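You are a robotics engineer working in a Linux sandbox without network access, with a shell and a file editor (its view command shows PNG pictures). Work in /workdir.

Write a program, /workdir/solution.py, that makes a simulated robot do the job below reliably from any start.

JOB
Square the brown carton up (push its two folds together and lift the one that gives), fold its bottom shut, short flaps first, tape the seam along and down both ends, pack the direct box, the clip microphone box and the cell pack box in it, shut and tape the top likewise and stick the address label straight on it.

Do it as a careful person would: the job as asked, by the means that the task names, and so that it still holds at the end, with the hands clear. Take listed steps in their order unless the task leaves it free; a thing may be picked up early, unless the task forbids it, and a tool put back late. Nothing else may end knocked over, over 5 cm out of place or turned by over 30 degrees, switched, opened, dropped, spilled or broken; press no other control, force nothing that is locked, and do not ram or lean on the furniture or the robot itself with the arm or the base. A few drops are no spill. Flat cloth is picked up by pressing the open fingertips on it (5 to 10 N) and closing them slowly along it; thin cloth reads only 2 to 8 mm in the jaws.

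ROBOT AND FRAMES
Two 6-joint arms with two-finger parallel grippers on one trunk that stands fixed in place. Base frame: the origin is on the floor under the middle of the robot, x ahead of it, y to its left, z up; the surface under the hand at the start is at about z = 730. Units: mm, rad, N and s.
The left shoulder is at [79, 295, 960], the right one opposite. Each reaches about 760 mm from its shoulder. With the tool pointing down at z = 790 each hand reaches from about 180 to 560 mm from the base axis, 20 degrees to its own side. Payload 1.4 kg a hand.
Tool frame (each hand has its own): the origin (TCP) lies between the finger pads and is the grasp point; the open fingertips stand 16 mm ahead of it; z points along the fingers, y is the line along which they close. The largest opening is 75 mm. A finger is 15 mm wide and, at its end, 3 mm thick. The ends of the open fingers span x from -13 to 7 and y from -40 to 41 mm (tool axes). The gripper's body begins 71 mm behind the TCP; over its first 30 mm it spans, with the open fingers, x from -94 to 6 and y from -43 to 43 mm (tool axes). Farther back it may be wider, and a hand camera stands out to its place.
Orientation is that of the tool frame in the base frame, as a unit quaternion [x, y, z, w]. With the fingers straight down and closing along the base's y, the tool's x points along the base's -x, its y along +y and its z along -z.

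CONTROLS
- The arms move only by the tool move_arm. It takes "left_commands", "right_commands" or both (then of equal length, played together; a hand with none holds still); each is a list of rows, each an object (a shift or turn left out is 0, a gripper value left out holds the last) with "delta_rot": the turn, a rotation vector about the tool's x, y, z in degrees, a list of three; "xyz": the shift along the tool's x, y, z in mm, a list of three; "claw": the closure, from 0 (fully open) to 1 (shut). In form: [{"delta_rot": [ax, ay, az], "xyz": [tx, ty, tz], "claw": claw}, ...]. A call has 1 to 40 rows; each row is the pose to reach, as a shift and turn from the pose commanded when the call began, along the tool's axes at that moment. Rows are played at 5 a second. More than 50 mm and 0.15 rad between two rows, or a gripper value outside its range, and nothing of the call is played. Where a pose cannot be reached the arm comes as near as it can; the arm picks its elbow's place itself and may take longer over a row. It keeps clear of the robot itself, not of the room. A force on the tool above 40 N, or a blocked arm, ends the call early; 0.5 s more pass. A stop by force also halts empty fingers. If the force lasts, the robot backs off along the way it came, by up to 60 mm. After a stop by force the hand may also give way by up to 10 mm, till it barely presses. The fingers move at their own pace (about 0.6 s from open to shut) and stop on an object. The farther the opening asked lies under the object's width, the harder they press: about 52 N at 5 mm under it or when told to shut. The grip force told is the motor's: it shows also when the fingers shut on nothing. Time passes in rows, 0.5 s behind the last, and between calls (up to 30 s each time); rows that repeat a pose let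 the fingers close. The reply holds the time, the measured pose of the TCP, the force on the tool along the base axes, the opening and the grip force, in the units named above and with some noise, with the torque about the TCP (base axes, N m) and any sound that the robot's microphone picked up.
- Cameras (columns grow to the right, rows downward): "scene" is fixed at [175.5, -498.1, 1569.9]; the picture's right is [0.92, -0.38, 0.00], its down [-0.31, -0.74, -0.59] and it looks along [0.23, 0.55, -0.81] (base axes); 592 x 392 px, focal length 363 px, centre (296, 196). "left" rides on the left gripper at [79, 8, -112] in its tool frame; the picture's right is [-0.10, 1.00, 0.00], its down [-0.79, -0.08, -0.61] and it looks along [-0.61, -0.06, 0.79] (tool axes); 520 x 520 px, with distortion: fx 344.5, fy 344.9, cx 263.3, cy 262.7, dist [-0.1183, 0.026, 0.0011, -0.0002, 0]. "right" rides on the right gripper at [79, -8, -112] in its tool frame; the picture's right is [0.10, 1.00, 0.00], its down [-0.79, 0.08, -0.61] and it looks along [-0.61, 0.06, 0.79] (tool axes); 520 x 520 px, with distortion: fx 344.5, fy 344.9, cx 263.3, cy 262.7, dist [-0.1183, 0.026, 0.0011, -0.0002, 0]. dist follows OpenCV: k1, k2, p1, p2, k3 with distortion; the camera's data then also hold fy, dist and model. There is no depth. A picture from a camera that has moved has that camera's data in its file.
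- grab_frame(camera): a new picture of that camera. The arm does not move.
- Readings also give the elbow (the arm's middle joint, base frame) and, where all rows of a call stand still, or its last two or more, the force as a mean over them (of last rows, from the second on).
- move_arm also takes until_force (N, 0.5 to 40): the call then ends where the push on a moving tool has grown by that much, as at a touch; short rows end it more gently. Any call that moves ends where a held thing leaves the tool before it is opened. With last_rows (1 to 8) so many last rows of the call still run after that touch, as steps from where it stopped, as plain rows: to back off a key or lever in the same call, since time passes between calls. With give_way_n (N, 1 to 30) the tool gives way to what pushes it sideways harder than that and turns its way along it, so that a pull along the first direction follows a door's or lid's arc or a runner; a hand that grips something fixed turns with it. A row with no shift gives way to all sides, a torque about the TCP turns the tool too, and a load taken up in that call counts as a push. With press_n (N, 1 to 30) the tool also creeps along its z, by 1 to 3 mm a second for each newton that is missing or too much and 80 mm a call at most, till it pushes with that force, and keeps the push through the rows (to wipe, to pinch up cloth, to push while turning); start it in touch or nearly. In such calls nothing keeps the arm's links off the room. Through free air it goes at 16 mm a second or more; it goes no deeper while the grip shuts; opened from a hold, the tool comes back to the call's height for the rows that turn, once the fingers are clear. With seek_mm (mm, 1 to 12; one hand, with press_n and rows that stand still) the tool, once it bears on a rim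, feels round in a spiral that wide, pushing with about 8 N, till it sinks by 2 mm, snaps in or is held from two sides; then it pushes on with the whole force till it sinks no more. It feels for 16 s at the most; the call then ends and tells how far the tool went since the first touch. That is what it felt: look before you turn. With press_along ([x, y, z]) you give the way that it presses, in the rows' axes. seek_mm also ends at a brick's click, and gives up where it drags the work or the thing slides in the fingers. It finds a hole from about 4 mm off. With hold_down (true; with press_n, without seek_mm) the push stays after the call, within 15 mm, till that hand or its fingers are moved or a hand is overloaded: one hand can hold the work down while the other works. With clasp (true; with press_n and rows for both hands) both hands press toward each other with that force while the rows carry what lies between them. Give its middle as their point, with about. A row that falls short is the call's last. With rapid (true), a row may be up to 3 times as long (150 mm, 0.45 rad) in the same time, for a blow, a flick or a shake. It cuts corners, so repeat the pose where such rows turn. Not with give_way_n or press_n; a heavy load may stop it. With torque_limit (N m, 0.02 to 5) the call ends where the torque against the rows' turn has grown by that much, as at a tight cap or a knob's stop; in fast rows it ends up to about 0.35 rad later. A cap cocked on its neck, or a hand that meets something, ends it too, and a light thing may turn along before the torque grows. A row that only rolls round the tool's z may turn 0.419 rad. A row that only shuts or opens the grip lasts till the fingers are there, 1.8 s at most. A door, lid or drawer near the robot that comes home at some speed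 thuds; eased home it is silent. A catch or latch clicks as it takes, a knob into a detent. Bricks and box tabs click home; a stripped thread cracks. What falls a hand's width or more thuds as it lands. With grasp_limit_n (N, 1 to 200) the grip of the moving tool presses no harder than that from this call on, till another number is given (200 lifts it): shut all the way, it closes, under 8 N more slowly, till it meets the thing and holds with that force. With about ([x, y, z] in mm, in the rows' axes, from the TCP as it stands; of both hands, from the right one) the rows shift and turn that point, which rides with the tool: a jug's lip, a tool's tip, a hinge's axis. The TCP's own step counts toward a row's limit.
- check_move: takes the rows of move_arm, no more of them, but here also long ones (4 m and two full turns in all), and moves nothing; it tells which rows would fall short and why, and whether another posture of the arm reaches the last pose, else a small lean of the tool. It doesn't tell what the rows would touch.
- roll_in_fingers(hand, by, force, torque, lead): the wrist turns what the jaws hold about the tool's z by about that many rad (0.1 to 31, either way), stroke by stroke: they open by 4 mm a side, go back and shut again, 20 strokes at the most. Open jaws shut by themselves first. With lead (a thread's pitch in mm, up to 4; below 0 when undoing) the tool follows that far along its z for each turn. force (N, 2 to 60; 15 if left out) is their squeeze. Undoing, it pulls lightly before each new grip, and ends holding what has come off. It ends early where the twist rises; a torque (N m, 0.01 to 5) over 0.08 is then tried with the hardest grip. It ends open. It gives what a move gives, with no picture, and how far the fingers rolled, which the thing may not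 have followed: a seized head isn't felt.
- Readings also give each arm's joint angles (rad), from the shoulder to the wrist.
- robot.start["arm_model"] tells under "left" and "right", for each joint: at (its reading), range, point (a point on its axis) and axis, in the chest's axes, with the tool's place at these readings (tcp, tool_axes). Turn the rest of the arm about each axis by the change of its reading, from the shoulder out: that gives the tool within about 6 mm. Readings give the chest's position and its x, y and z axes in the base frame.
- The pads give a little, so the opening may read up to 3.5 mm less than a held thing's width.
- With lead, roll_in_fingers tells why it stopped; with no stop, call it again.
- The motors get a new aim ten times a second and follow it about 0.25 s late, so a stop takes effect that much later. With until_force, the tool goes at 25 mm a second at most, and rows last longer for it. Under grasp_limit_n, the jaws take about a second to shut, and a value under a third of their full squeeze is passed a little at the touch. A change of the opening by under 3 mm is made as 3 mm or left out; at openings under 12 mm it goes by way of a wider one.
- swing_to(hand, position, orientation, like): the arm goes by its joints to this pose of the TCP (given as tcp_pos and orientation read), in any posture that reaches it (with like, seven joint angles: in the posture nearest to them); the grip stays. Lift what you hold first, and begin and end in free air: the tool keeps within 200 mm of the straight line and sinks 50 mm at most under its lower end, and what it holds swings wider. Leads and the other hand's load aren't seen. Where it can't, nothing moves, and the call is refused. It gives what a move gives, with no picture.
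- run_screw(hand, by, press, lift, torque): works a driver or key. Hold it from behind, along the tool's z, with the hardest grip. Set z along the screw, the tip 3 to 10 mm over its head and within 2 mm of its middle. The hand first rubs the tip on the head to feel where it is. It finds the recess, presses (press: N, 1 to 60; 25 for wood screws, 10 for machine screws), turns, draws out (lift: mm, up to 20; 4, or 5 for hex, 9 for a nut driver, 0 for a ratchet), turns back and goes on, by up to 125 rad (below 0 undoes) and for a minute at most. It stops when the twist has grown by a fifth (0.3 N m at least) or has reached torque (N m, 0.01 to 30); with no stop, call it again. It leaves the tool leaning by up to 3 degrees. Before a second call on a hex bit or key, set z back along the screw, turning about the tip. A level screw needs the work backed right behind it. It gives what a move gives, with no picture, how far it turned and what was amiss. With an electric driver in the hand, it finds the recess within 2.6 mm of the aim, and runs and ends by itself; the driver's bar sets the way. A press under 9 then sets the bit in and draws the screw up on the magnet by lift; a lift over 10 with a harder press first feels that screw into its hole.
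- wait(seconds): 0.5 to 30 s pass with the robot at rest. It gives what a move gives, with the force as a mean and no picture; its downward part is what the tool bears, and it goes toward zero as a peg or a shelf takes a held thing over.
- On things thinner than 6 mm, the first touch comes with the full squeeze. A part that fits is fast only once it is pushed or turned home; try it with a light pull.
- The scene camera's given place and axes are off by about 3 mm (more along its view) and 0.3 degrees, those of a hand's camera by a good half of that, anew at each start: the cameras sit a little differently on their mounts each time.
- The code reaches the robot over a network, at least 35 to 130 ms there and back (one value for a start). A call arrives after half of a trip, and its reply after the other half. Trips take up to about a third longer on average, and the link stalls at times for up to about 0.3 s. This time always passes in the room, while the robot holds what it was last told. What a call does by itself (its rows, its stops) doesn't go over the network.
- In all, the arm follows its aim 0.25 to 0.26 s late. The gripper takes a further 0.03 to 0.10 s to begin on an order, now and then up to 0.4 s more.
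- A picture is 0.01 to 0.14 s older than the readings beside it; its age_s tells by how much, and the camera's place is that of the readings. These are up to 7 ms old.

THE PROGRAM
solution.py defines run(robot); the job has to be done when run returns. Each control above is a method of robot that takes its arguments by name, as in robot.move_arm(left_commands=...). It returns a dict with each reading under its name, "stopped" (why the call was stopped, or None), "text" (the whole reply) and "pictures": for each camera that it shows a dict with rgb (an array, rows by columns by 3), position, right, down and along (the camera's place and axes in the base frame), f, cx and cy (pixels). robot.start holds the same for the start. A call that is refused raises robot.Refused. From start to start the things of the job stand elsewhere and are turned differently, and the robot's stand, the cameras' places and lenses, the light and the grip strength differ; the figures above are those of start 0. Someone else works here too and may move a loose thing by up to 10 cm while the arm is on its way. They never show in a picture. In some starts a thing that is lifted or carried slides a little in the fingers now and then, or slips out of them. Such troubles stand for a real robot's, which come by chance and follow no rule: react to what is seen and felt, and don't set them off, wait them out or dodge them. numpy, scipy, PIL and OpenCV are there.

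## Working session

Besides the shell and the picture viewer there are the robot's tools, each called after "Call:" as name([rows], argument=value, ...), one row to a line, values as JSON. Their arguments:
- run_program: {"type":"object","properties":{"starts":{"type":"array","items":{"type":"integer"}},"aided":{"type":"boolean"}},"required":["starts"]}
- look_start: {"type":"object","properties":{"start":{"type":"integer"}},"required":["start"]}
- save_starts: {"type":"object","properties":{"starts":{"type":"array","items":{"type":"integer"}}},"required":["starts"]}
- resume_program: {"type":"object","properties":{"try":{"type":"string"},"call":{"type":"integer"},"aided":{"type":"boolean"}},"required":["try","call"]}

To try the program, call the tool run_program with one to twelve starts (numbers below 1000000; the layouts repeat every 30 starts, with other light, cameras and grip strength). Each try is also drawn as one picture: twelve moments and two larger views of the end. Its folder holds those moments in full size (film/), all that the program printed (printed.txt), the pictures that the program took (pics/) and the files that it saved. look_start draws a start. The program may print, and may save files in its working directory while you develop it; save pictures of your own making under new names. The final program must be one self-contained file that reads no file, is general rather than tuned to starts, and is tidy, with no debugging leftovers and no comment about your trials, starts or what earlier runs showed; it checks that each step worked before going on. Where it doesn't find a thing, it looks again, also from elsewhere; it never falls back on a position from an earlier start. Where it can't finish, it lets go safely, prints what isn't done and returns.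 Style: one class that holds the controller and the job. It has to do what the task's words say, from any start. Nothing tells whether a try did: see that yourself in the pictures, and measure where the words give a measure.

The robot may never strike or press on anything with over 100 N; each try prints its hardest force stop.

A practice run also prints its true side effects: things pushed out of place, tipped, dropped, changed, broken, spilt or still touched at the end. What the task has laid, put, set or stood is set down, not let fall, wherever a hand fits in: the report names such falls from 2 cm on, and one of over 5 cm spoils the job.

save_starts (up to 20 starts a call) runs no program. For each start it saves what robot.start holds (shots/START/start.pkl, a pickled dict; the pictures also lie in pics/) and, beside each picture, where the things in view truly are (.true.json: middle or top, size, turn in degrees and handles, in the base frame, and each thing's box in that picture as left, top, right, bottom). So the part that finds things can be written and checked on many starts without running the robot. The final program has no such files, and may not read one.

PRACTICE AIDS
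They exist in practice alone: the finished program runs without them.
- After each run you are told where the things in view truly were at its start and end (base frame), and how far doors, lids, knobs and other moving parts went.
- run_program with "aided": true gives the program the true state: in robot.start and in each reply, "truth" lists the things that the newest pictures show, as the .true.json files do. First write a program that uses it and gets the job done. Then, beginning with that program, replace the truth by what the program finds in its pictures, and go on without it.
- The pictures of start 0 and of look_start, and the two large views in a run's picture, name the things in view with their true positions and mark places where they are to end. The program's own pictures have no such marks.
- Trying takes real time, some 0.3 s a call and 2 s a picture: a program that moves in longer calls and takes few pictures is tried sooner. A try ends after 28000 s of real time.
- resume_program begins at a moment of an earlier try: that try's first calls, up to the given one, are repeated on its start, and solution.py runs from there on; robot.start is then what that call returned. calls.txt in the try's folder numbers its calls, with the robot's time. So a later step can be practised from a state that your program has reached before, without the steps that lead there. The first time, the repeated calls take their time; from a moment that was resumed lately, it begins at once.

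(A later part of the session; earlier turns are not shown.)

```bash
cd /workdir; cat src/c_vision.py
```

```text
    # --------------------------------------------------------------------------------------------- seeing

    def picture(self, camera):
        return self.view_of(camera, self.robot.grab_frame(camera=camera)['pictures'][camera])

    def view_of(self, camera, shot):
        """A picture without distortion, balanced on the grey of the table, and all that tells where it was taken."""
        rgb, f, c = shot['rgb'], vec(shot['f'], shot.get('fy', shot['f'])), vec(shot['cx'], shot['cy'])
        if 'dist' in shot:
            rgb = cv2.undistort(rgb, np.array([[f[0], 0, c[0]], [0, f[1], c[1]], [0, 0, 1]]), vec(*shot['dist']))
        given = vec(*shot['position']), np.array([shot['right'], shot['down'], shot['along']]).T
        view = SimpleNamespace(camera=camera, f=f, c=c, given=given, tints={}, hidden=np.zeros(rgb.shape[:2], np.uint8),
                               joints={hand: self.joints(hand) for hand in HANDS},
                               widths={hand: self.reply[hand + '_width'] for hand in HANDS})
        self.place_camera(view)
        self.mask_robot(view)
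        rgb = cv2.GaussianBlur(rgb.astype(np.float32), (0, 0), 0.6)
        rows, columns = np.nonzero(view.hidden[::4, ::4] == 0)
        rays = np.c_[(4 * np.c_[columns, rows] - c) / f, np.ones(len(rows))] @ view.R.T
        ground = view.p + rays * (view.p[2] - TABLE) / np.maximum(-rays[:, 2:], 1e-3)
        pixels = rgb[4 * rows, 4 * columns] + 1
        weight = np.where((np.abs(ground[:, :2] - (450, -100)) < (220, 520)).all(1), 1, 0.05) * (pixels.min(1) > 55)
        grey = np.ones(3)
        for limit in (0.25, 0.15, 0.08):
            neutral = weight * ((pixels / grey).min(1) > (1 - limit) * (pixels / grey).max(1)) + 1e-9
            grey = np.average(pixels, 0, neutral)
        view.hsv = cv2.cvtColor((rgb / grey).astype(np.float32), cv2.COLOR_RGB2HSV)
        return view

    def place_camera(self, view):
        error, pose = self.error[view.camera][-6:], view.given
        if view.camera in HANDS:
            q = view.joints[view.camera]
            pose = compose(self.forward(view.camera, q)[1:], compose(invert(chain(view.camera, q)[2:]), pose))
        view.p, view.R = compose(pose, (error[3:], turn(error[:3])))

    def mask_robot(self, view):
        view.hidden[:] = 0
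        for hand in HANDS:
            q, half = view.joints[hand], view.widths[hand] / 2
            balls = self.balls(hand, q, 2 * half, load=None)
            _, p, R = self.forward(hand, q)
            for side in (-1, 1):
                finger = [(x, side * y, z) for xs, ys, z in (((7, -10), (half - 1, half + 5), 17),
                                                             ((7, -94), (half - 1, half + 40), -62))
                          for x in xs for y in ys]
                paint(view.hidden, view, p + np.array(finger) @ R.T)
            if hand == view.camera:
                view.hidden[int(view.c[1] + 0.3 * view.f[1]):] = 1
                balls = balls[:9]
            depth = (balls[:, :3] - view.p) @ view.R[:, 2]
            for ball, distance in zip(balls[depth > 30], depth[depth > 30]):
                centre = project(view, ball[:3])
                if np.abs(centre - view.c).max() < 900:
                    radius = (ball[3] + 8) * view.f[0] / distance * np.linalg.norm(ball[:3] - view.p) / distance
                    cv2.circle(view.hidden, tuple(int(v) for v in centre), int(radius), 1, -1)
        view.hidden[:] = cv2.dilate(view.hidden, np.ones((7, 7), np.uint8))

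    def evidence(self, view, thing):
        """The thing's colour in a picture; NaN where the robot or a nearer thing is in the way."""
        hidden = np.zeros_like(view.hidden)
        distance = np.linalg.norm(thing.p - view.p)
        for other in self.things.values():
            for piece in parts_of(other, hidden=True) if other.name != thing.name else []:
                points = corners(piece)
                nearer = np.linalg.norm(piece.centre - view.p) < distance and points[:, 2].max() > thing.p[2]
                if nearer or thing.name == 'table':
                    paint(hidden, view, points)
        hidden = cv2.dilate(hidden, np.ones((3, 3), np.uint8)) | view.hidden
        return np.where(hidden, np.nan, tint(view, thing.colour)[0]).astype(np.float32)

    def search(self, thing, views, low, high, yaws, step):
        """Puts a thing on the table where the pictures best show it, within a range of x, y and added yaw."""
        pieces = parts_of(thing)
        spacing = np.sqrt(sum(np.prod(np.sort(2 * piece.half)[1:]) for piece in pieces) / 70)
        inside = np.vstack([lattice(piece, spacing, 4) for piece in pieces]) - thing.p
        hull = cv2.convexHull(inside[:, :2].astype(np.float32))[:, 0]
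        rim = np.vstack([np.linspace(a, b, 2 + int(np.linalg.norm(a - b) / spacing))[1:]
                         + unit(b - a)[::-1] * (1, -1) * (10 + step) for a, b in zip(hull, np.roll(hull, -1, 0))])
        probes = np.vstack([inside, np.c_[rim, np.full(len(rim), TABLE - thing.p[2])]])
        shares = [self.evidence(view, thing) for view in views]

        def mean_share(points):
            values = np.array([sample(share, project(view, points)) for view, share in zip(views, shares)])
            return np.nansum(values, 0), np.isfinite(values).sum(0)

        places = np.array([(x, y, thing.p[2]) for x in np.arange(low[0], high[0] + 1, step)
                           for y in np.arange(low[1], high[1] + 1, step)])
        total, count = mean_share(places[:, None] + inside[::len(inside) // 12 + 1])
        places = places[np.argsort(-total.sum(1) / (count.sum(1) + 3))[:500]]
        scores = []
        for yaw in yaws:
            total, count = mean_share(places[:, None] + probes @ rz(yaw).T)
            inner, outer = slice(len(inside)), slice(len(inside), None)
            scores.append(total[:, inner].sum(1) / (count[:, inner].sum(1) + 0.15 * len(inside))
                          - 0.6 * (total[:, outer].sum(1) + 1) / (count[:, outer].sum(1) + 3))
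        yaw, place = np.unravel_index(np.argmax(scores), np.shape(scores))
        thing.p, thing.R = places[place], rz(yaws[yaw]) @ thing.R
        return np.max(scores)

    def stand(self, thing):
        """Lowers or lifts a thing onto the table."""
        thing.p = thing.p + (TABLE - points_of(thing)[:, 2].min()) * UP

    def fit(self, things, views, reaches, bend=None, calibrate=False, spread=(40, 40, 15)):
        """Moves things till their outlines lie on the edges in the pictures, which are sought within each reach.

        A thing slides and turns on the table, or between the pads that hold it. bend gives the spread of the
        carton's angles. With calibrate the errors of arms and cameras are fitted too. Each thing is told the share
        of its visible outline that matches, and the doubt in mm that is left of its place.
        """
        before = [copy.copy(thing) for thing in things]
        bend = np.zeros(9) if bend is None else np.asarray(bend, float)
        spreads = [np.r_[spread, bend if thing.shape is not None else []] for thing in things]
        spreads += [ARM_SPREAD, ARM_SPREAD, SCENE_SPREAD] if calibrate else []
        cuts, sigma = np.cumsum([len(s) for s in spreads])[:-1], np.concatenate(spreads)
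        x, free = np.zeros(len(sigma)), np.flatnonzero(sigma)
        if calibrate:
            x[cuts[-3]:] = np.concatenate([self.error[camera] for camera in HANDS + ('scene',)]) / sigma[cuts[-3]:]

        def adopt(values):
            values = np.split(values * sigma, cuts)
            for thing, old, change in zip(things, before, values):
                plane = np.roll(self.pose(thing.holder)[1], 1, 1) if thing.holder else np.eye(3)
                thing.p, thing.R = old.p + plane[:, :2] @ change[:2], turn(plane[:, 2] * np.radians(change[2])) @ old.R
                if thing.shape is not None:
                    thing.shape = old.shape + change[3:]
                    self.stand(thing)
            if calibrate:
                self.error = dict(zip(HANDS + ('scene',), values[-3:]))
                for view in views:
                    self.place_camera(view)

        def misses(values):
            adopt(values)
            points = [points_of(thing) for thing in things]
            return np.concatenate([np.zeros(0)] + [
                ((project(view, points[k][a] * (1 - share) + points[k][b] * share) - target) * normal).sum(1)
                for k, view, a, b, share, target, normal in matches])

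        for reach in reaches:
            matches, visible = [], np.zeros(len(things))
            for (k, thing), view in itertools.product(enumerate(things), views):
                a, b, share, pixel, normal = outline(view, thing, 4 if view.camera == 'scene' else 8)
                if len(a):
                    colour = self.evidence(view, thing)
                    visible[k] += np.isfinite(sample(colour, pixel - 2 * normal) + sample(colour, pixel + 2 * normal)).sum()
                    offset = edge_offsets(colour, tint(view, thing.colour)[1], pixel, normal,
                                          reach if view.camera in HANDS else max(3, reach // 3))
                    target, good = pixel + offset[:, None] * normal, np.isfinite(offset)
                    matches.append((k, view, a[good], b[good], share[good], target[good], normal[good]))
            miss = misses(x)
            slope = np.array([misses(x + 0.01 * np.eye(len(x))[i]) - miss for i in free]).T / 0.01
            change = np.zeros(len(free))
            for scale in np.geomspace(reach / 1.5, max(0.8, reach / 8), 8):
                weighted = slope.T / (1 + ((miss + slope @ change) / scale) ** 2) ** 2 / max(2, reach / 3) ** 2
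                information = weighted @ slope + np.eye(len(free))
                change = -np.linalg.solve(information, weighted @ miss + x[free])
            x[free] += change
            miss = misses(x)
        owner = np.concatenate([np.zeros(0)] + [np.full(len(match[2]), match[0]) for match in matches])
        doubt = np.zeros(len(x))
        doubt[free] = np.sqrt(np.diag(np.linalg.inv(information))) * sigma[free]
        for k, (thing, own) in enumerate(zip(things, np.split(doubt, cuts))):
            thing.match = (np.abs(miss[owner == k]) < 2).sum() / (visible[k] + 3)
            thing.doubt = np.linalg.norm(own[:3])
            if thing.holder:
                thing.grip = compose(invert(self.pose(thing.holder)), (thing.p, thing.R))

    def slot_side(self, views):
        """Above 0 if the flat carton's upper flaps part on the side where they should."""
        carton, darkness = self.things['carton'], np.zeros(2)
        for view, (k, x) in itertools.product(views, enumerate((30, -30))):
            strip = np.array([[(x + dx, 6, z) for dx in range(-12, 13, 2)] for z in (-110, -90, -70, 70, 90, 110)])
            value = np.where(view.hidden, np.nan, view.hsv[..., 2]).astype(np.float32)
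            value = sample(value, project(view, carton.p + strip @ carton.R.T))
            darkness[k] += np.nansum(np.maximum(0.85 - value.min(1) / np.median(value, 1), 0))
        return darkness[0] - darkness[1]

    def recognise(self, views):
        """Finds all things in the survey's pictures, and with them the errors of the arms and cameras."""
        scene = [view for view in views if view.camera == 'scene']
        carton = new_thing('carton', 'brown', [], TABLE, np.r_[2.0, np.zeros(8)])
        carton.R = ON_ITS_FRONT
        self.stand(carton)
        wanted = [(carton, 180, 10, 15), (new_thing('gun', 'gun', GUN, TABLE + 29, extra=GUN_NOSE), 360, 10, 12)]
        wanted += [(new_thing(name, colour, [part((0, 0, 0), size / 2)], TABLE + size[2] / 2), 180, 15, 8)
                   for name, (colour, size) in BOXES.items()]

        def find(thing, period, turn_step, step, pictures, least):
            if self.search(thing, pictures, (200, -750), (900, 480), np.arange(0, period, turn_step), step) > least:
                self.things[thing.name] = thing

        self.things = {}
        for entry in wanted:
            find(*entry, scene, 0.45)
        if 'carton' not in self.things:
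            find(*wanted[0], views, 0)
        self.fit(list(self.things.values()), scene, (24, 12, 6))
        self.fit(list(self.things.values()), views, (48, 36, 24, 12), calibrate=True, spread=(5, 5, 3))
        for view in views:
            self.mask_robot(view)
        for entry in wanted:
            if entry[0].name not in self.things or entry[0].match < 0.3:
                find(*entry, views, 0.2)
        if self.slot_side(views) < 0:
            carton.R = rz(180) @ carton.R
        self.fit(list(self.things.values()), views, (12, 6, 4, 3), calibrate=True)
        self.find_fittings(views)

    def find_fittings(self, views):
        """Finds the feeder with the side on which the label leaves it, the leaflet and the table's near left corner."""
        feeder = self.things['feeder'] = new_thing('feeder', 'dark', FEEDER, TABLE + 37.5, extra=FEEDER_LIP)
        self.search(feeder, views, (250, -600), (950, 500), np.arange(0, 90, 10), 12)
        self.fit([feeder], views, (18, 9))
        feeder.R = rz(90 * np.argmax([self.label_share(views, rz(yaw) @ feeder.R) for yaw in range(0, 360, 90)])) @ feeder.R
        self.fit([feeder], views, (9, 6, 4))
        leaflet = new_thing('leaflet', 'print', LEAFLET, TABLE + 133, extra=LEAFLET_STAND)
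        self.search(leaflet, views, (600, -600), (1050, 200), np.arange(-32, 33, 8), 25)
        self.search(leaflet, views, leaflet.p - 30, leaflet.p + 30, np.arange(-6, 7, 2), 6)
        self.things['leaflet'] = leaflet
        self.table = new_thing('table', 'pale', [part((250, -450, 0), (250, 450, 0.1))], TABLE)
        self.search(self.table, views, (100, 200), (450, 750), np.arange(-24, 25, 4), 20)
        self.fit([self.table], views, (36, 18, 9, 4))
        self.unseen = [part(self.table.p + self.table.R @ vec(780, 0, 0), (100, 1500, 900), self.table.R)]

    def label_share(self, views, R):
        """How pale the place is where the label lies on a feeder that has these axes."""
        points = self.things['feeder'].p + (lattice(LABEL[0], 8, 6) + LABEL_ON_FEEDER) @ R.T
        points = points[np.linalg.norm(points - self.things['feeder'].p, axis=1) < 68]
        values = np.array([sample(np.where(view.hidden, np.nan, tint(view, 'pale')[0]).astype(np.float32),
                                  project(view, points)) for view in views])
        return np.nansum(values) / (np.isfinite(values).sum() + 1)

    def mount(self, hand):
        """Pose of a hand's camera in its tool frame."""
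        shot = self.start['pictures'][hand]
        start = np.delete(np.array(self.start[hand + '_joint angles'], float), 2)
        axes = np.array([shot['right'], shot['down'], shot['along']]).T
        return compose(invert(chain(hand, start)[2:]), (vec(*shot['position']), axes))

    def viewpoints(self, hand, target, near, far, count=600):
        """Free postures from which a hand's camera sees a point beside its fingers."""
        place, axes = self.mount(hand)
        heading, pitch, lean, roll, distance = self.random.uniform(
            (-35, -10, -35, -90, near), (35, 85, 35, 90, far), (count, 5)).T
        R = rz(bearing(target - SHOULDER[hand]) + heading) @ ry(-pitch) @ rx(lean) @ rz(roll) @ DOWN
        ray = R @ axes @ unit(vec(0, -0.36, 1))
        q = self.inverse(hand, (target - ray * distance[:, None] - R @ place, R))
        q = q[(slack(q) > 0.08) & (ray[:, 2] < -0.45)]
        return q[self.clearance(hand, q) > 28] if len(q) else q

    def survey_views(self):
        """Pictures of the whole table from postures that differ as much as possible."""
        targets = {'left': [(400, 350), (600, 200), (400, 150), (620, 0), (450, 0), (350, -100), (500, -150),
                            (400, -200), (450, -80)],
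                   'right': [(420, -520), (520, -450), (680, -300), (400, -350), (330, -220), (520, -220),
                             (420, -150), (660, -80), (450, -30)]}
        self.rest(*HANDS)
        views = [self.picture('scene')]
        for hand in HANDS:
            used = [self.aim[hand]]
            for x, y in targets[hand]:
                q = self.viewpoints(hand, vec(x, y, TABLE), 280, 450)
                if len(q):
                    novelty = np.linalg.norm((q[:, None] - used) * vec(0.3, 1, 1, 1, 1.5, 0.6), axis=-1).min(1)
                    used.append(q[novelty.argmax()])
                    self.travel(hand, used[-1], hold=3)
                    views.append(self.picture(hand))
            views.append(self.picture('scene'))
            self.rest(hand)
        return views

    def survey(self):
        """Looks the table over, once more if a thing is missing."""
        views = []
        for _ in range(2):
            views += self.survey_views()
            self.recognise(views)
            missing = [name for name in ('carton', 'gun', 'feeder', *BOXES)
                       if name not in self.things or self.things[name].match < 0.35]
            if not missing:
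                return
        raise RuntimeError('not found: ' + ', '.join(missing))

    def cameras_on(self, thing):
        """The cameras that have a thing before them."""
        cameras = ['scene']
        for hand in HANDS:
            place, axes = compose(self.pose(hand), self.mount(hand))
            local = (points_of(thing) - place) @ axes
            if ((np.abs(local[:, :2]).max(1) < 0.75 * local[:, 2]) & (local[:, 1] < 0.25 * local[:, 2])).mean() > 0.2:
                cameras.append(hand)
        return cameras

    def place(self, thing, views, bend=None, around=130):
        """Fits a thing where it was or, failing that, around there; leaves it as it was if it isn't seen well."""
        old = copy.copy(thing)
        self.fit([thing], views, (18, 9, 4), bend)
        if thing.match < 0.6:
            near = copy.copy(thing)
            vars(thing).update(vars(old))
            yaws = np.arange(-40, 41, 8) if around < 200 and thing.name not in BOXES else np.arange(-90, 90, 12)
            self.search(thing, views, old.p - around, old.p + around, yaws, 9)
            self.fit([thing], views, (18, 9, 4), bend)
            if thing.match < near.match + 0.1:
                vars(thing).update(vars(near))
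        if thing.match > 0.42 and thing.doubt < 3.5:
            return True
        vars(thing).update(vars(old))
        return False

    def glance(self, name, bend=None):
        """Looks for a thing without moving; tells whether it was seen."""
        thing = self.things[name]
        return self.place(thing, [self.picture(camera) for camera in self.cameras_on(thing)], bend)

    def close_view(self, hand, target):
        """A picture of a point by a hand's camera, from the nearest posture that has it in view; or none."""
        q = self.viewpoints(hand, target, 230, 420)
        if not len(q) or self.load(hand):
            return []
        self.travel(hand, q[np.linalg.norm(q - self.aim[hand], axis=1).argmin()], hold=3)
        return [self.picture(hand)]

    def views_around(self, target):
        """Pictures of a point by both hands, and by the scene camera with the arms out of the way."""
        views = []
        for hand in HANDS:
            views += self.close_view(hand, target)
            self.rest(hand)
        return views + [self.picture('scene')]

    def look(self, name, bend=None):
        """Finds where a thing is now, from other places and farther around if a glance won't do."""
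        thing = self.things[name]
        if self.glance(name, bend):
            return thing
        for around in (130, 400):
            if self.place(thing, self.views_around(thing.p), bend, around):
                return thing
        raise RuntimeError(f'the {name} is not to be seen')

    def review(self):
        """Checks in a picture of the scene whether things have been moved."""
        views = [self.picture('scene')]
        for name, thing in self.things.items():
            if name not in ('leaflet', *self.packed) and not thing.holder:
                old = copy.copy(thing)
                if self.place(thing, views) and np.abs(points_of(thing) - points_of(old)).max() < 8:
                    vars(thing).update(vars(old))

    def approach(self, name, poses, width, bend=None):
        """Takes the hands to poses by a thing, and again if it then shows that the thing has been moved."""
        for _ in range(4):
            before = points_of(self.things[name])
            for hand, pose in poses().items():
                self.travel(hand, pose, width.get(hand), hold=2)
            if not self.glance(name, bend) or np.abs(points_of(self.things[name]) - before).mean() < 6:
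                return
        raise RuntimeError(f'the {name} does not stay in its place')
```

```bash
cd /workdir; cat src/d_stations.py src/e_handling.py src/z_run.py
```

```text
    # ---------------------------------------------------------------------------------- places to work at

    def frame(self):
        """The carton's middle and heading."""
        carton = self.things['carton']
        return carton.p, rz(bearing(carton.R[:, 0]) - 90)

    def posed_carton(self, turns, c, Y, shape):
        """A copy of the carton after so many quarter turns away from the robot."""
        carton = copy.copy(self.things['carton'])
        carton.p, carton.R, carton.shape = c, Y @ ry(90 * turns) @ ON_ITS_FRONT, vec(*shape)
        self.stand(carton)
        return carton

    def set_carton(self, turns, c, Y, shape):
        self.turns, self.things['carton'] = turns, self.posed_carton(turns, c, Y, shape)

    def on_table(self, points):
        """How far inside the table's front and left edges the outermost point lies."""
        local = (points - self.table.p) @ self.table.R
        return np.minimum(local[..., 0], -local[..., 1]).min(-1)

    def ease(self, hand, poses, width, skip=(), load=None):
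        """For each pose, the smaller of the arm's clearance and its joints' slack (1 mm for 0.01 rad)."""
        q = self.inverse(hand, (np.array([p for p, _ in poses]), np.array([R for _, R in poses])))
        ease = 100 * slack(q)
        good = ease > -10
        if good.any():
            ease[good] = np.minimum(ease[good], self.clearance(hand, q[good], ('arm', *skip), width, load))
        return ease

    def rehearsal(self, station, c, Y):
        """The outermost tool poses (hand, poses, width, load) and the shapes of the carton in the work at a place."""
        gun = self.things['gun'], invert(GUN_WORK)
        straight, keys, cartons = np.r_[90, np.zeros(8)], [], []

        def tipping(middle, foot):
            end = level(middle, TABLE + foot) + Y @ vec(-15, 0, 0)
            poses = [at_fork(middle, Y, 0, 58, depth, 5) for depth in (-35, 28)]
            keys.append(('right', poses + [at_fork(end, Y, 90, 0, 28)], 45, None))

        def sliding(middle):
            keys.extend((hand, [astride(hand, level(middle, z) + Y @ vec(-44, 0, 0), Y, 52, 42, 15)
                                for z in (800, 900)], WIDEST, None) for hand in HANDS)

        if station == 'square':
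            tube = level(c, TABLE + 74) + Y @ vec(0, 70, 0)
            keys += [(hand, [at_fold(hand, c, Y, 10, z) for z in (4, 70)], FOLD_WIDTH[hand], None) for hand in HANDS]
            keys.append(('right', [in_notch(tube + Y @ vec(0, -100, -70), Y, a)[0] for a in (60, 100, 135)], 60, None))
            tipping(tube, 121)
            cartons = [self.posed_carton(LYING, c + Y @ vec(0, y, 0), Y, np.r_[shear, np.zeros(8)])
                       for y, shear in ((0, 2), (70, 90), (120, 135))]
        for turns in {'tape': STANDING, 'pack': [UPRIGHT]}.get(station, []):
            middle = level(c, STANDING[turns])
            cartons.append(self.posed_carton(turns, middle, Y, np.r_[90, [90 * (turns == UPRIGHT)] * 4, np.zeros(4)]))
            for hand in HANDS:
                folds = [on_short_flap(hand, middle, Y, *a)[0] for a in ((0, 56, 25), (90,), (145,))]
                if station == 'pack':
                    folds += [on_short_flap(hand, middle, Y, 0, 35, 65)[0], inside_short_flap(hand, middle, Y, 0)[0]]
                else:
                    folds += [on_long_flap(hand, middle, Y, *a)[0] for a in ((0, 56, 18), (90,))]
                keys.append((hand, folds, 0, None))
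            if turns == UPRIGHT:
                sliding(middle)
            if station == 'tape':
                keys.append(('left', [on_both_flaps(middle, Y, 48)[0], over_the_gun(middle, Y, 0),
                                      over_the_gun(middle, Y, 50)], 40, None))
                way = ((-150, -50, 80), (-116, -50, 80), (-86, 18, 76), (20, 12, 35), (88, 12, 3), (119, -55, 3),
                       (220, -55, 45))
                keys.append(('right', [compose(gun_at(middle, Y, vec(3, y, z), raised), GUN_WORK)
                                       for y, z, raised in way], 22, gun))
        if station == 'tape':
            keys += [(hand, [astride(hand, level(c, 851) + Y @ vec(-44, 0, 0), Y, 62, 45, 15),
                             astride(hand, level(c, 848) + Y @ vec(15, 0, 0), Y, -10, 45, 15)], WIDEST, None)
                     for hand in HANDS]
            tube = level(c, TABLE + 74) + Y @ vec(15, 0, 0)
            tipping(tube, 53)
            cartons.append(self.posed_carton(LYING_AGAIN, tube, Y, np.r_[90, [90] * 4, np.zeros(4)]))
        if station == 'pack':
            cartons.append(self.posed_carton(UPRIGHT, c, Y, np.r_[90, [90] * 4, -60, -60, 0, 0]))
            keys += [('left', [self.packing_pose(name, level(c, STANDING[UPRIGHT]), Y, up)[0] for up in (6, 95)],
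                      60, None) for name in BOXES]
        return keys, cartons

    def comfort(self, station, c, Y, skip=()):
        """The least room, slack and support that a place offers for its work."""
        keys, cartons = self.rehearsal(station, c, Y)
        skip = ('table', 'carton', *BOXES, *skip)
        eases = [self.ease(hand, poses, width, skip + ('gun',) * bool(load), load).min()
                 for hand, poses, width, load in keys]
        for carton in cartons:
            points = np.vstack([lattice(piece, 70) for piece in parts_of(carton)])
            eases += [gaps(np.c_[points, np.zeros(len(points))], self.obstacles(skip)),
                      self.on_table(carton.p[None]) - (65 if station == 'square' else 55)]
        return min(eases)

    def best_place(self, station, wanted, skip=(), enough=18):
        """The most comfortable place for a station, and of good ones the nearest to the wanted x, y and yaw."""
        def worth(x):
            return (min(self.comfort(station, level(x, TABLE), rz(x[2]), skip), enough)
                    - 0.03 * np.linalg.norm((x - wanted) * (1, 1, 3)))

        starts = [wanted + (dx, dy, 0) for dx in (0, -35, 40) for dy in (0, -60, 60)]
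        scores = [worth(x) for x in starts]
        best, score = starts[np.argmax(scores)], max(scores)
        for size in (24, 24, 12, 12, 6):
            for step in np.vstack([np.eye(3), -np.eye(3)]) * (size, size, size / 3):
                value = worth(best + step)
                if value > score:
                    best, score = best + step, value
        return level(best, TABLE), rz(best[2])

    def choose_stations(self):
        """Settles where the carton is squared, taped and packed; the gun and the boxes will make way."""
        self.stations['tape'] = self.best_place('tape', vec(440, -110, 3), ['gun'])
        self.stations['pack'] = self.best_place('pack', vec(410, 45, 0), ['gun'])
        self.stations['square'] = self.frame()
        if self.comfort('square', *self.frame(), ['gun']) < 10:
            self.stations['square'] = self.best_place('square', vec(440, -160, 0), ['gun'], 25)

    def reserved(self, stations):
        """Balls that fill the room which the arms and the carton need at these stations."""
        balls, cartons = [], []
        for station in stations:
            keys, shapes = self.rehearsal(station, *self.stations[station])
            cartons += shapes
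            for hand, poses, width, load in keys:
                for pose in poses:
                    q = self.inverse(hand, pose)
                    balls += [] if np.isnan(q).any() else [self.balls(hand, q, width, load)]
        if 'square' in stations:
            (a, A), (b, B) = self.frame(), self.stations['square']
            spin = wrap(bearing(B[:, 0]) - bearing(A[:, 0]))
            cartons += [self.posed_carton(LYING, a + (b - a) * share, rz(spin * part_way) @ A, self.things['carton'].shape)
                        for share in (0, 1) for part_way in np.linspace(0, 1, 1 + int(abs(spin) / 15))]
        points = np.vstack([lattice(piece, 50) for carton in cartons for piece in parts_of(carton)])
        balls = np.vstack(balls + [np.c_[points, np.full(len(points), 8)]])
        return balls[balls[:, 2] - balls[:, 3] < TABLE + 85]

    def room_for(self, thing, reserved):
        """How far a thing is from the reserved room, from all other things and from the table's edges."""
        pieces = parts_of(thing, hidden=True)
        points = np.vstack([lattice(piece, 30) for piece in pieces])
        others = self.obstacles(('table', 'carton', thing.name))
        return min(gaps(reserved, pieces), gaps(np.c_[points, np.zeros(len(points))], others) - 8,
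                   self.on_table(points) + 8)

    def free_places(self, thing, reserved, xs, ys, yaws):
        """Copies of a thing at places on the table, each with its room, if it has any."""
        places = []
        for x, y in itertools.product(xs, ys):
            ball = vec(x, y, thing.p[2], 20)[None]
            if ball_gaps(ball, reserved) < 0 or self.on_table(ball[:, :3]) < 25:
                continue
            near = reserved[np.linalg.norm(reserved[:, :2] - (x, y), axis=1) < 260]
            for yaw in yaws:
                moved = copy.copy(thing)
                moved.p, moved.R = ball[0, :3], rz(yaw)
                places.append((self.room_for(moved, near if len(near) else reserved), moved))
        return [place for place in places if place[0] > -10]

    # ------------------------------------------------------------------------------- taking and setting down

    def holding(self, hand, width):
        return abs(self.reply[hand + '_width'] - width) < 9 and self.reply[hand + '_gripper_force'] > 4

    def bearing_load(self, hand, pose, *loads):
        """The aim for a pose with the weight of what the hand holds, and further loads."""
        thing = self.load(hand)
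        if thing:
            weight = 3.5 if thing.name == 'gun' else 1.5
            loads += ((compose(compose(pose, thing.grip), (vec(25 * (thing.name == 'gun'), 0, 0), np.eye(3)))[0], weight * UP),)
        return self.pushing(hand, pose, *loads) if loads else pose

    def check_grip(self, hand):
        """Measures in the hand's picture how its load lies between the pads."""
        thing = self.load(hand)
        if not self.holding(hand, thing.girth):
            raise RuntimeError(f'the {thing.name} has left the hand')
        views, old = [self.picture(hand)], copy.copy(thing)
        self.fit([thing], views, (24, 12, 6), spread=(8, 8, 6))
        if thing.match < 0.45:
            views.append(self.picture('scene'))
            tries = []
            for along, spin in itertools.product((0, -30, 30, -60, 60, -90, 90), (0, -20, 20)):
                vars(thing).update(vars(old))
                p, R = self.pose(hand)
                swing = turn(R[:, 1] * np.radians(spin))
                thing.p, thing.R = p + swing @ (old.p + along * old.R[:, 0] - p), swing @ old.R
                self.fit([thing], views, (24, 12, 6), spread=(20, 12, 10))
                tries.append(copy.copy(thing))
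            best = max(tries, key=lambda tried: tried.match)
            vars(thing).update(vars(best if best.match > 0.5 and best.doubt < 8 else old))

    def take(self, hand, name, grip, girth, force):
        """Takes a thing from the table with a grip given in its frame, and lifts it."""
        def at(up):
            return shifted(compose((self.things[name].p, self.things[name].R), grip), up * UP)

        opening = min(WIDEST, girth + (44 if name == 'gun' else 20))
        for _ in range(3):
            self.approach(name, lambda: {hand: at(60)}, {hand: opening})
            self.move({hand: at(22)}, hold=1)
            self.move({hand: shifted(at(0), self.settle(hand, at(22)))}, step=10, hold=1)
            self.grip(hand, 0, grasp_limit_n=force)
            thing = self.things[name]
            if self.holding(hand, girth):
                thing.holder, thing.girth = hand, girth
                thing.grip = compose(invert(self.pose(hand)), (thing.p, thing.R))
                thing.grip = np.r_[thing.grip[0][0], invert(grip)[0][1], thing.grip[0][2]], invert(grip)[1]
                try:
                    self.move({hand: [self.bearing_load(hand, at(up)) for up in (12, 60)]}, step=12, hold=3)
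                    self.check_grip(hand)
                    return thing
                except RuntimeError:
                    if self.holding(hand, girth):
                        raise
                    self.lose(thing)
            self.grip(hand, opening)
            self.move({hand: at(60)})
            self.look(name)
        raise RuntimeError(f'the {name} does not stay in the hand')

    def lose(self, thing):
        """Takes a thing that is no longer held to lie on the table under the hand."""
        height = 29 if thing.name == 'gun' else thing.parts[0].half[2]
        thing.p, thing.R, thing.holder = level(thing.p, TABLE + height), rz(bearing(thing.R[:, 0])), None

    def set_down(self, hand, place):
        """Sets the hand's load down on the table with a pose, and leaves it."""
        thing = self.load(hand)

        def at(up):
            return shifted(compose(place, invert(thing.grip)), up * UP)

        self.travel(hand, self.bearing_load(hand, at(50)), hold=2)
        self.check_grip(hand)
        self.move({hand: self.bearing_load(hand, at(12))}, step=15, hold=1)
        self.move({hand: at(-1)}, step=5, hold=2)
        self.grip(hand, min(WIDEST, thing.girth + (44 if thing.name == 'gun' else 20)))
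        thing.holder, thing.p, thing.R = None, *place
        self.move({hand: at(60)}, hold=1)
        self.glance(thing.name)

    def grip_ease(self, hand, thing, grips, opening, skip=()):
        """For each grip, how easily a hand gets to a thing with it and away again."""
        poses = [shifted(compose((thing.p, thing.R), grip), up * UP) for grip in grips for up in (0, 60)]
        ease = self.ease(hand, poses, opening, (thing.name, 'table', *skip))
        ground = [(p + hand_balls(hand, opening)[:12, :3] @ R.T)[:, 2].min() - TABLE - 20 for p, R in poses[::2]]
        return np.minimum(ease.reshape(-1, 2).min(1), ground)

    # -------------------------------------------------------------------------------------- clearing the way

    def packing_pose(self, name, c, Y, up):
        """The left tool's pose, and the box's, with a box so high over its place in the upright carton."""
        (x, y), offset, lean = PACKING[name]
        box = self.things[name]
        place = c + Y @ vec(x, y, box.parts[0].half[2] - 45 + up), Y @ ry(lean) @ rz(90)
        return compose(place, box_grip(box, 180, 0, offset, 11)[0]), place

    def packing_grips(self, box):
        return [box_grip(box, yaw, 0, PACKING[box.name][1], 11)[0] for yaw in (180, 0)]

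    def readiness(self, box):
        """How easily the left hand could take a box for packing, with the open carton at its packing place."""
        present = self.things['carton']
        self.things['carton'] = self.posed_carton(UPRIGHT, *self.stations['pack'], np.r_[90, [90] * 4, -40, -40, 0, 0])
        ease = self.grip_ease('left', box, self.packing_grips(box), 2 * box.parts[0].half[1] + 20).max()
        self.things['carton'] = present
        return ease

    def transfer_plan(self, hand, box, places):
        """The best (worth, grip, girth, place) to take a box to one of some (worth, box) places with a hand."""
        yaws = range(0, 360, 90 if box.parts[0].half[0] < 32 else 180)
        grips = [box_grip(box, yaw, pitch, 0, 18) + (abs(pitch),)
                 for yaw in yaws for pitch in (0, 12, -12, 24, -24, 36, -36, 45, -45, 52, -52, 60, -60)]
        opening = min(WIDEST, max(girth for _, girth, _ in grips) + 20)
        start = self.grip_ease(hand, box, [grip for grip, _, _ in grips], opening)
        usable = [k for k in np.argsort(-start)[:8] if start[k] > -1]
        plans = []
        for worth, place in places[:40] if usable else []:
            for spin in yaws if len(yaws) == 2 else (0, 180):
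                turned = copy.copy(place)
                turned.R = place.R @ rz(spin)
                end = self.grip_ease(hand, turned, [grips[k][0] for k in usable], opening)
                plans += [(min(start[k], there, 12) + worth - 0.05 * grips[k][2], *grips[k][:2], (turned.p, turned.R))
                          for k, there in zip(usable, end) if there > -1]
        return max(plans, key=lambda plan: plan[0], default=None)

    def transfer(self, hand, name, plan):
        self.take(hand, name, *plan[1:3], 25)
        self.set_down(hand, plan[3])

    def parking_places(self, box, reserved):
        """Places for a box that are out of the way and handy for packing, the best first."""
        places = self.free_places(box, reserved, range(230, 560, 30), range(170, 520, 30), range(0, 180, 30))
        places = sorted(places, key=lambda place: -min(place[0], 25))[:160]
        places = [(min(room, self.readiness(moved), 20) + 0.02 * moved.p[1], moved) for room, moved in places]
        return sorted(places, key=lambda place: -place[0])

    def park_boxes(self):
        """Moves each box that is in the way, or not handy for packing, to the left."""
        reserved = self.reserved(self.stations if self.things['carton'].shape[SHEAR] < 20 else ['pack'])
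        waiting = [name for name in BOXES if name not in self.packed]
        for _ in range(3 * len(waiting) + 1):
            state = {name: min(self.room_for(self.things[name], reserved), self.readiness(self.things[name]))
                     for name in waiting}
            for name in sorted(waiting, key=lambda name: -self.things[name].p[1]):
                box = self.things[name]
                if state[name] > 8:
                    continue
                places = [place for place in self.parking_places(box, reserved) if place[0] > state[name] + 12]
                plan = self.transfer_plan('left', box, places)
                if plan:
                    self.transfer('left', name, plan)
                    break
                plan = self.relay_plan(box) if places else None
                if plan:
                    self.transfer('right', name, plan)
                    self.rest('right')
                    break
            else:
                return

    def relay_plan(self, box):
        """A plan for the right hand to bring a box to where the left one gets it well."""
        points = np.vstack([lattice(piece, 40) for piece in parts_of(self.things['carton'])])
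        places = self.free_places(box, np.c_[points, np.full(len(points), 8)], range(280, 620, 40), range(-160, 240, 40),
                                  range(0, 180, 45))
        grips = [box_grip(box, yaw, pitch, 0, 18)[0] for yaw in (0, 180) for pitch in (0, 24)]
        places = [(min(room, self.grip_ease('left', moved, grips, WIDEST).max(), 12) - 0.01 * moved.p[1], moved)
                  for room, moved in places if room > 5 and np.linalg.norm(moved.p - box.p) > 50]
        return self.transfer_plan('right', box, sorted([p for p in places if p[0] > 4], key=lambda place: -place[0]))

    def carry_gun(self, place):
        self.take('right', 'gun', GUN_CARRY, 22, 200)
        self.set_down('right', place)

    def ready_gun(self):
        """Turns the gun to where the right hand can take it for work, clear of the carton's stations."""
        gun = self.things['gun']
        self.gun_home = self.gun_home or (gun.p, gun.R)
        reserved = self.reserved(self.stations if self.things['carton'].shape[SHEAR] < 20 else ['tape'])
        places = self.free_places(gun, reserved, range(300, 600, 30), range(-620, -330, 30), range(20, 120, 10))
        places = sorted(places, key=lambda place: -min(place[0], 30))
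        worth = [min(room, self.grip_ease('right', moved, [GUN_CARRY, GUN_WORK], 66).min(), 20)
                 - 0.01 * np.linalg.norm(moved.p - gun.p) for room, moved in places]
        if not places or max(worth) < -5:
            raise RuntimeError('there is no place for the gun')
        best = places[np.argmax(worth)][1]
        self.stations_gun = best.p, best.R
        self.carry_gun((best.p, best.R))
        self.rest('right')

    def return_gun(self):
        for _ in range(3):
            gun = self.look('gun')
            if (np.linalg.norm(gun.p - self.gun_home[0]) < 20
                    and np.linalg.norm(turn_between(gun.R, self.gun_home[1])) < 0.17):
                return
            self.carry_gun(self.gun_home)
        raise RuntimeError('the gun is not back in its place')

    # --------------------------------------------------------------------------------- moving the flat carton

    def push_poses(self, c, yaw, pushes, lean, flip):
        """Poses of a hand whose two fingertips make each push, at its start and after each third."""
        point, way, track, spin = pushes
        turned = rz(yaw + spin)
        points = level(c, TABLE + 4.5) + track @ rz(yaw).T + (turned @ point[:, None, :, None])[..., 0]
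        R = turned @ rz(way)[:, None] @ ry(lean) @ rz(180 * (not flip)) @ DOWN
        return points - R @ vec(-9 if flip else 6, 0, 16), R

    def push_options(self, c, yaw, pushes):
        """The pushes that can be made on the flat carton at a place: index, hand, lean, flip and where it ends."""
        _, _, track, spin = pushes
        middles = level(c, TABLE + 8) + track @ rz(yaw).T
        rim = np.vstack([lattice(part((0, 0, 0), half), 35) * side + shift for side in (1, -1)
                         for half, shift in (((0, 171, 0), vec(121 * side, 0, 0)), ((121, 0, 0), vec(0, 171 * side, 0)))])
        rims = middles[..., None, :] + rim @ np.swapaxes(rz(yaw + spin), -1, -2)
        room = gaps(np.concatenate([rims, 0 * rims[..., :1]], -1), self.obstacles(('table', 'carton')))
        support = self.on_table(middles[..., None, :])
        good = ((room[:, 1:].min(1) > np.minimum(room[:, 0] - 1, 12))
                & (support[:, 1:].min(1) > np.minimum(support[:, 0] - 1, 70)))
        ways = [(hand, lean, flip) for hand in HANDS
                for lean, flip in ((0, 0), (-20, 0), (15, 0), (-20, 1), (30, 0), (-40, 0), (-40, 1))]
        postures = np.array([self.inverse(hand, self.push_poses(c, yaw, pushes, lean, flip)) for hand, lean, flip in ways])
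        easy = np.minimum(slack(postures).min(-1), 0.3) - 0.005 * np.arange(len(ways))[:, None] % 0.035
        chosen, options = easy.argmax(0), []
        for hand in HANDS:
            picked = [k for k in np.flatnonzero(good & (easy.max(0) > 0.08)) if ways[chosen[k]][0] == hand]
            if picked:
                free = self.clearance(hand, postures[chosen[picked], picked][:, ::3], ('table', 'carton', 'arm'), WIDEST)
                options += [(k, *ways[chosen[k]], middles[k, -1], yaw + spin[k, -1])
                            for k, room in zip(picked, free.min(1)) if room > 16]
        return options

    def next_push(self, pushes):
        """The first push of the best series that a beam search finds toward the squaring place."""
        goal, heading = self.stations['square']

        def miss(c, yaw):
            return np.linalg.norm((c - goal)[:2]) + 3 * abs(wrap(yaw - bearing(heading[:, 0])))

        c, Y = self.frame()
        beam = [(miss(c, bearing(Y[:, 0])), None, c, bearing(Y[:, 0]))]
        best = beam[0][:2]
        for depth in range(1, 10):
            reached = {}
            for _, first, c, yaw in beam:
                for option in self.push_options(c, yaw, pushes):
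                    end = option[-2:]
                    reached.setdefault(tuple(np.r_[end[0][:2] / 25, end[1] / 10].round()), (miss(*end), first or option, *end))
            beam = sorted(reached.values(), key=lambda entry: entry[0])[:8]
            if beam and beam[0][0] + 10 * depth < best[0]:
                best = beam[0][0] + 10 * depth, beam[0][1]
            if not beam or best[0] < 10 * depth + 22:
                break
        return best[1]

    def move_flat_carton(self):
        """Pushes the flat carton about by its edges till it lies well for squaring."""
        pushes = flat_pushes()
        wanted = min(self.comfort('square', *self.stations['square']) - 5, 10)
        for _ in range(20):
            option = None if self.comfort('square', *self.frame()) > wanted else self.next_push(pushes)
            if option is None:
                return
            index, hand, lean, flip = option[:4]

            def track(back=0, up=0):
                c, Y = self.frame()
                points, R = self.push_poses(c, bearing(Y[:, 0]), pushes, lean, flip)
                return [(p + up * UP - back * Y @ rz(pushes[1][index])[:, 0], axes) for p, axes in zip(points[index], R[index])]

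            self.approach('carton', lambda: {hand: track(14, 40)[0]}, {hand: WIDEST})
            self.move({hand: track(11, 3)[0]}, step=12, hold=1)
            lead = self.settle(hand, track(11, 3)[0])
            self.move({hand: [shifted(pose, lead) for pose in track()]}, step=10, hold=2)
            self.move({hand: shifted(self.aimed(hand), 45 * UP + 6 * unit(track()[-2][0] - track()[-1][0]))}, step=12, hold=1)
            self.set_carton(LYING, option[4], rz(option[5]), self.things['carton'].shape)
            self.look('carton')


def run(robot):
    Packer(robot).work()
```

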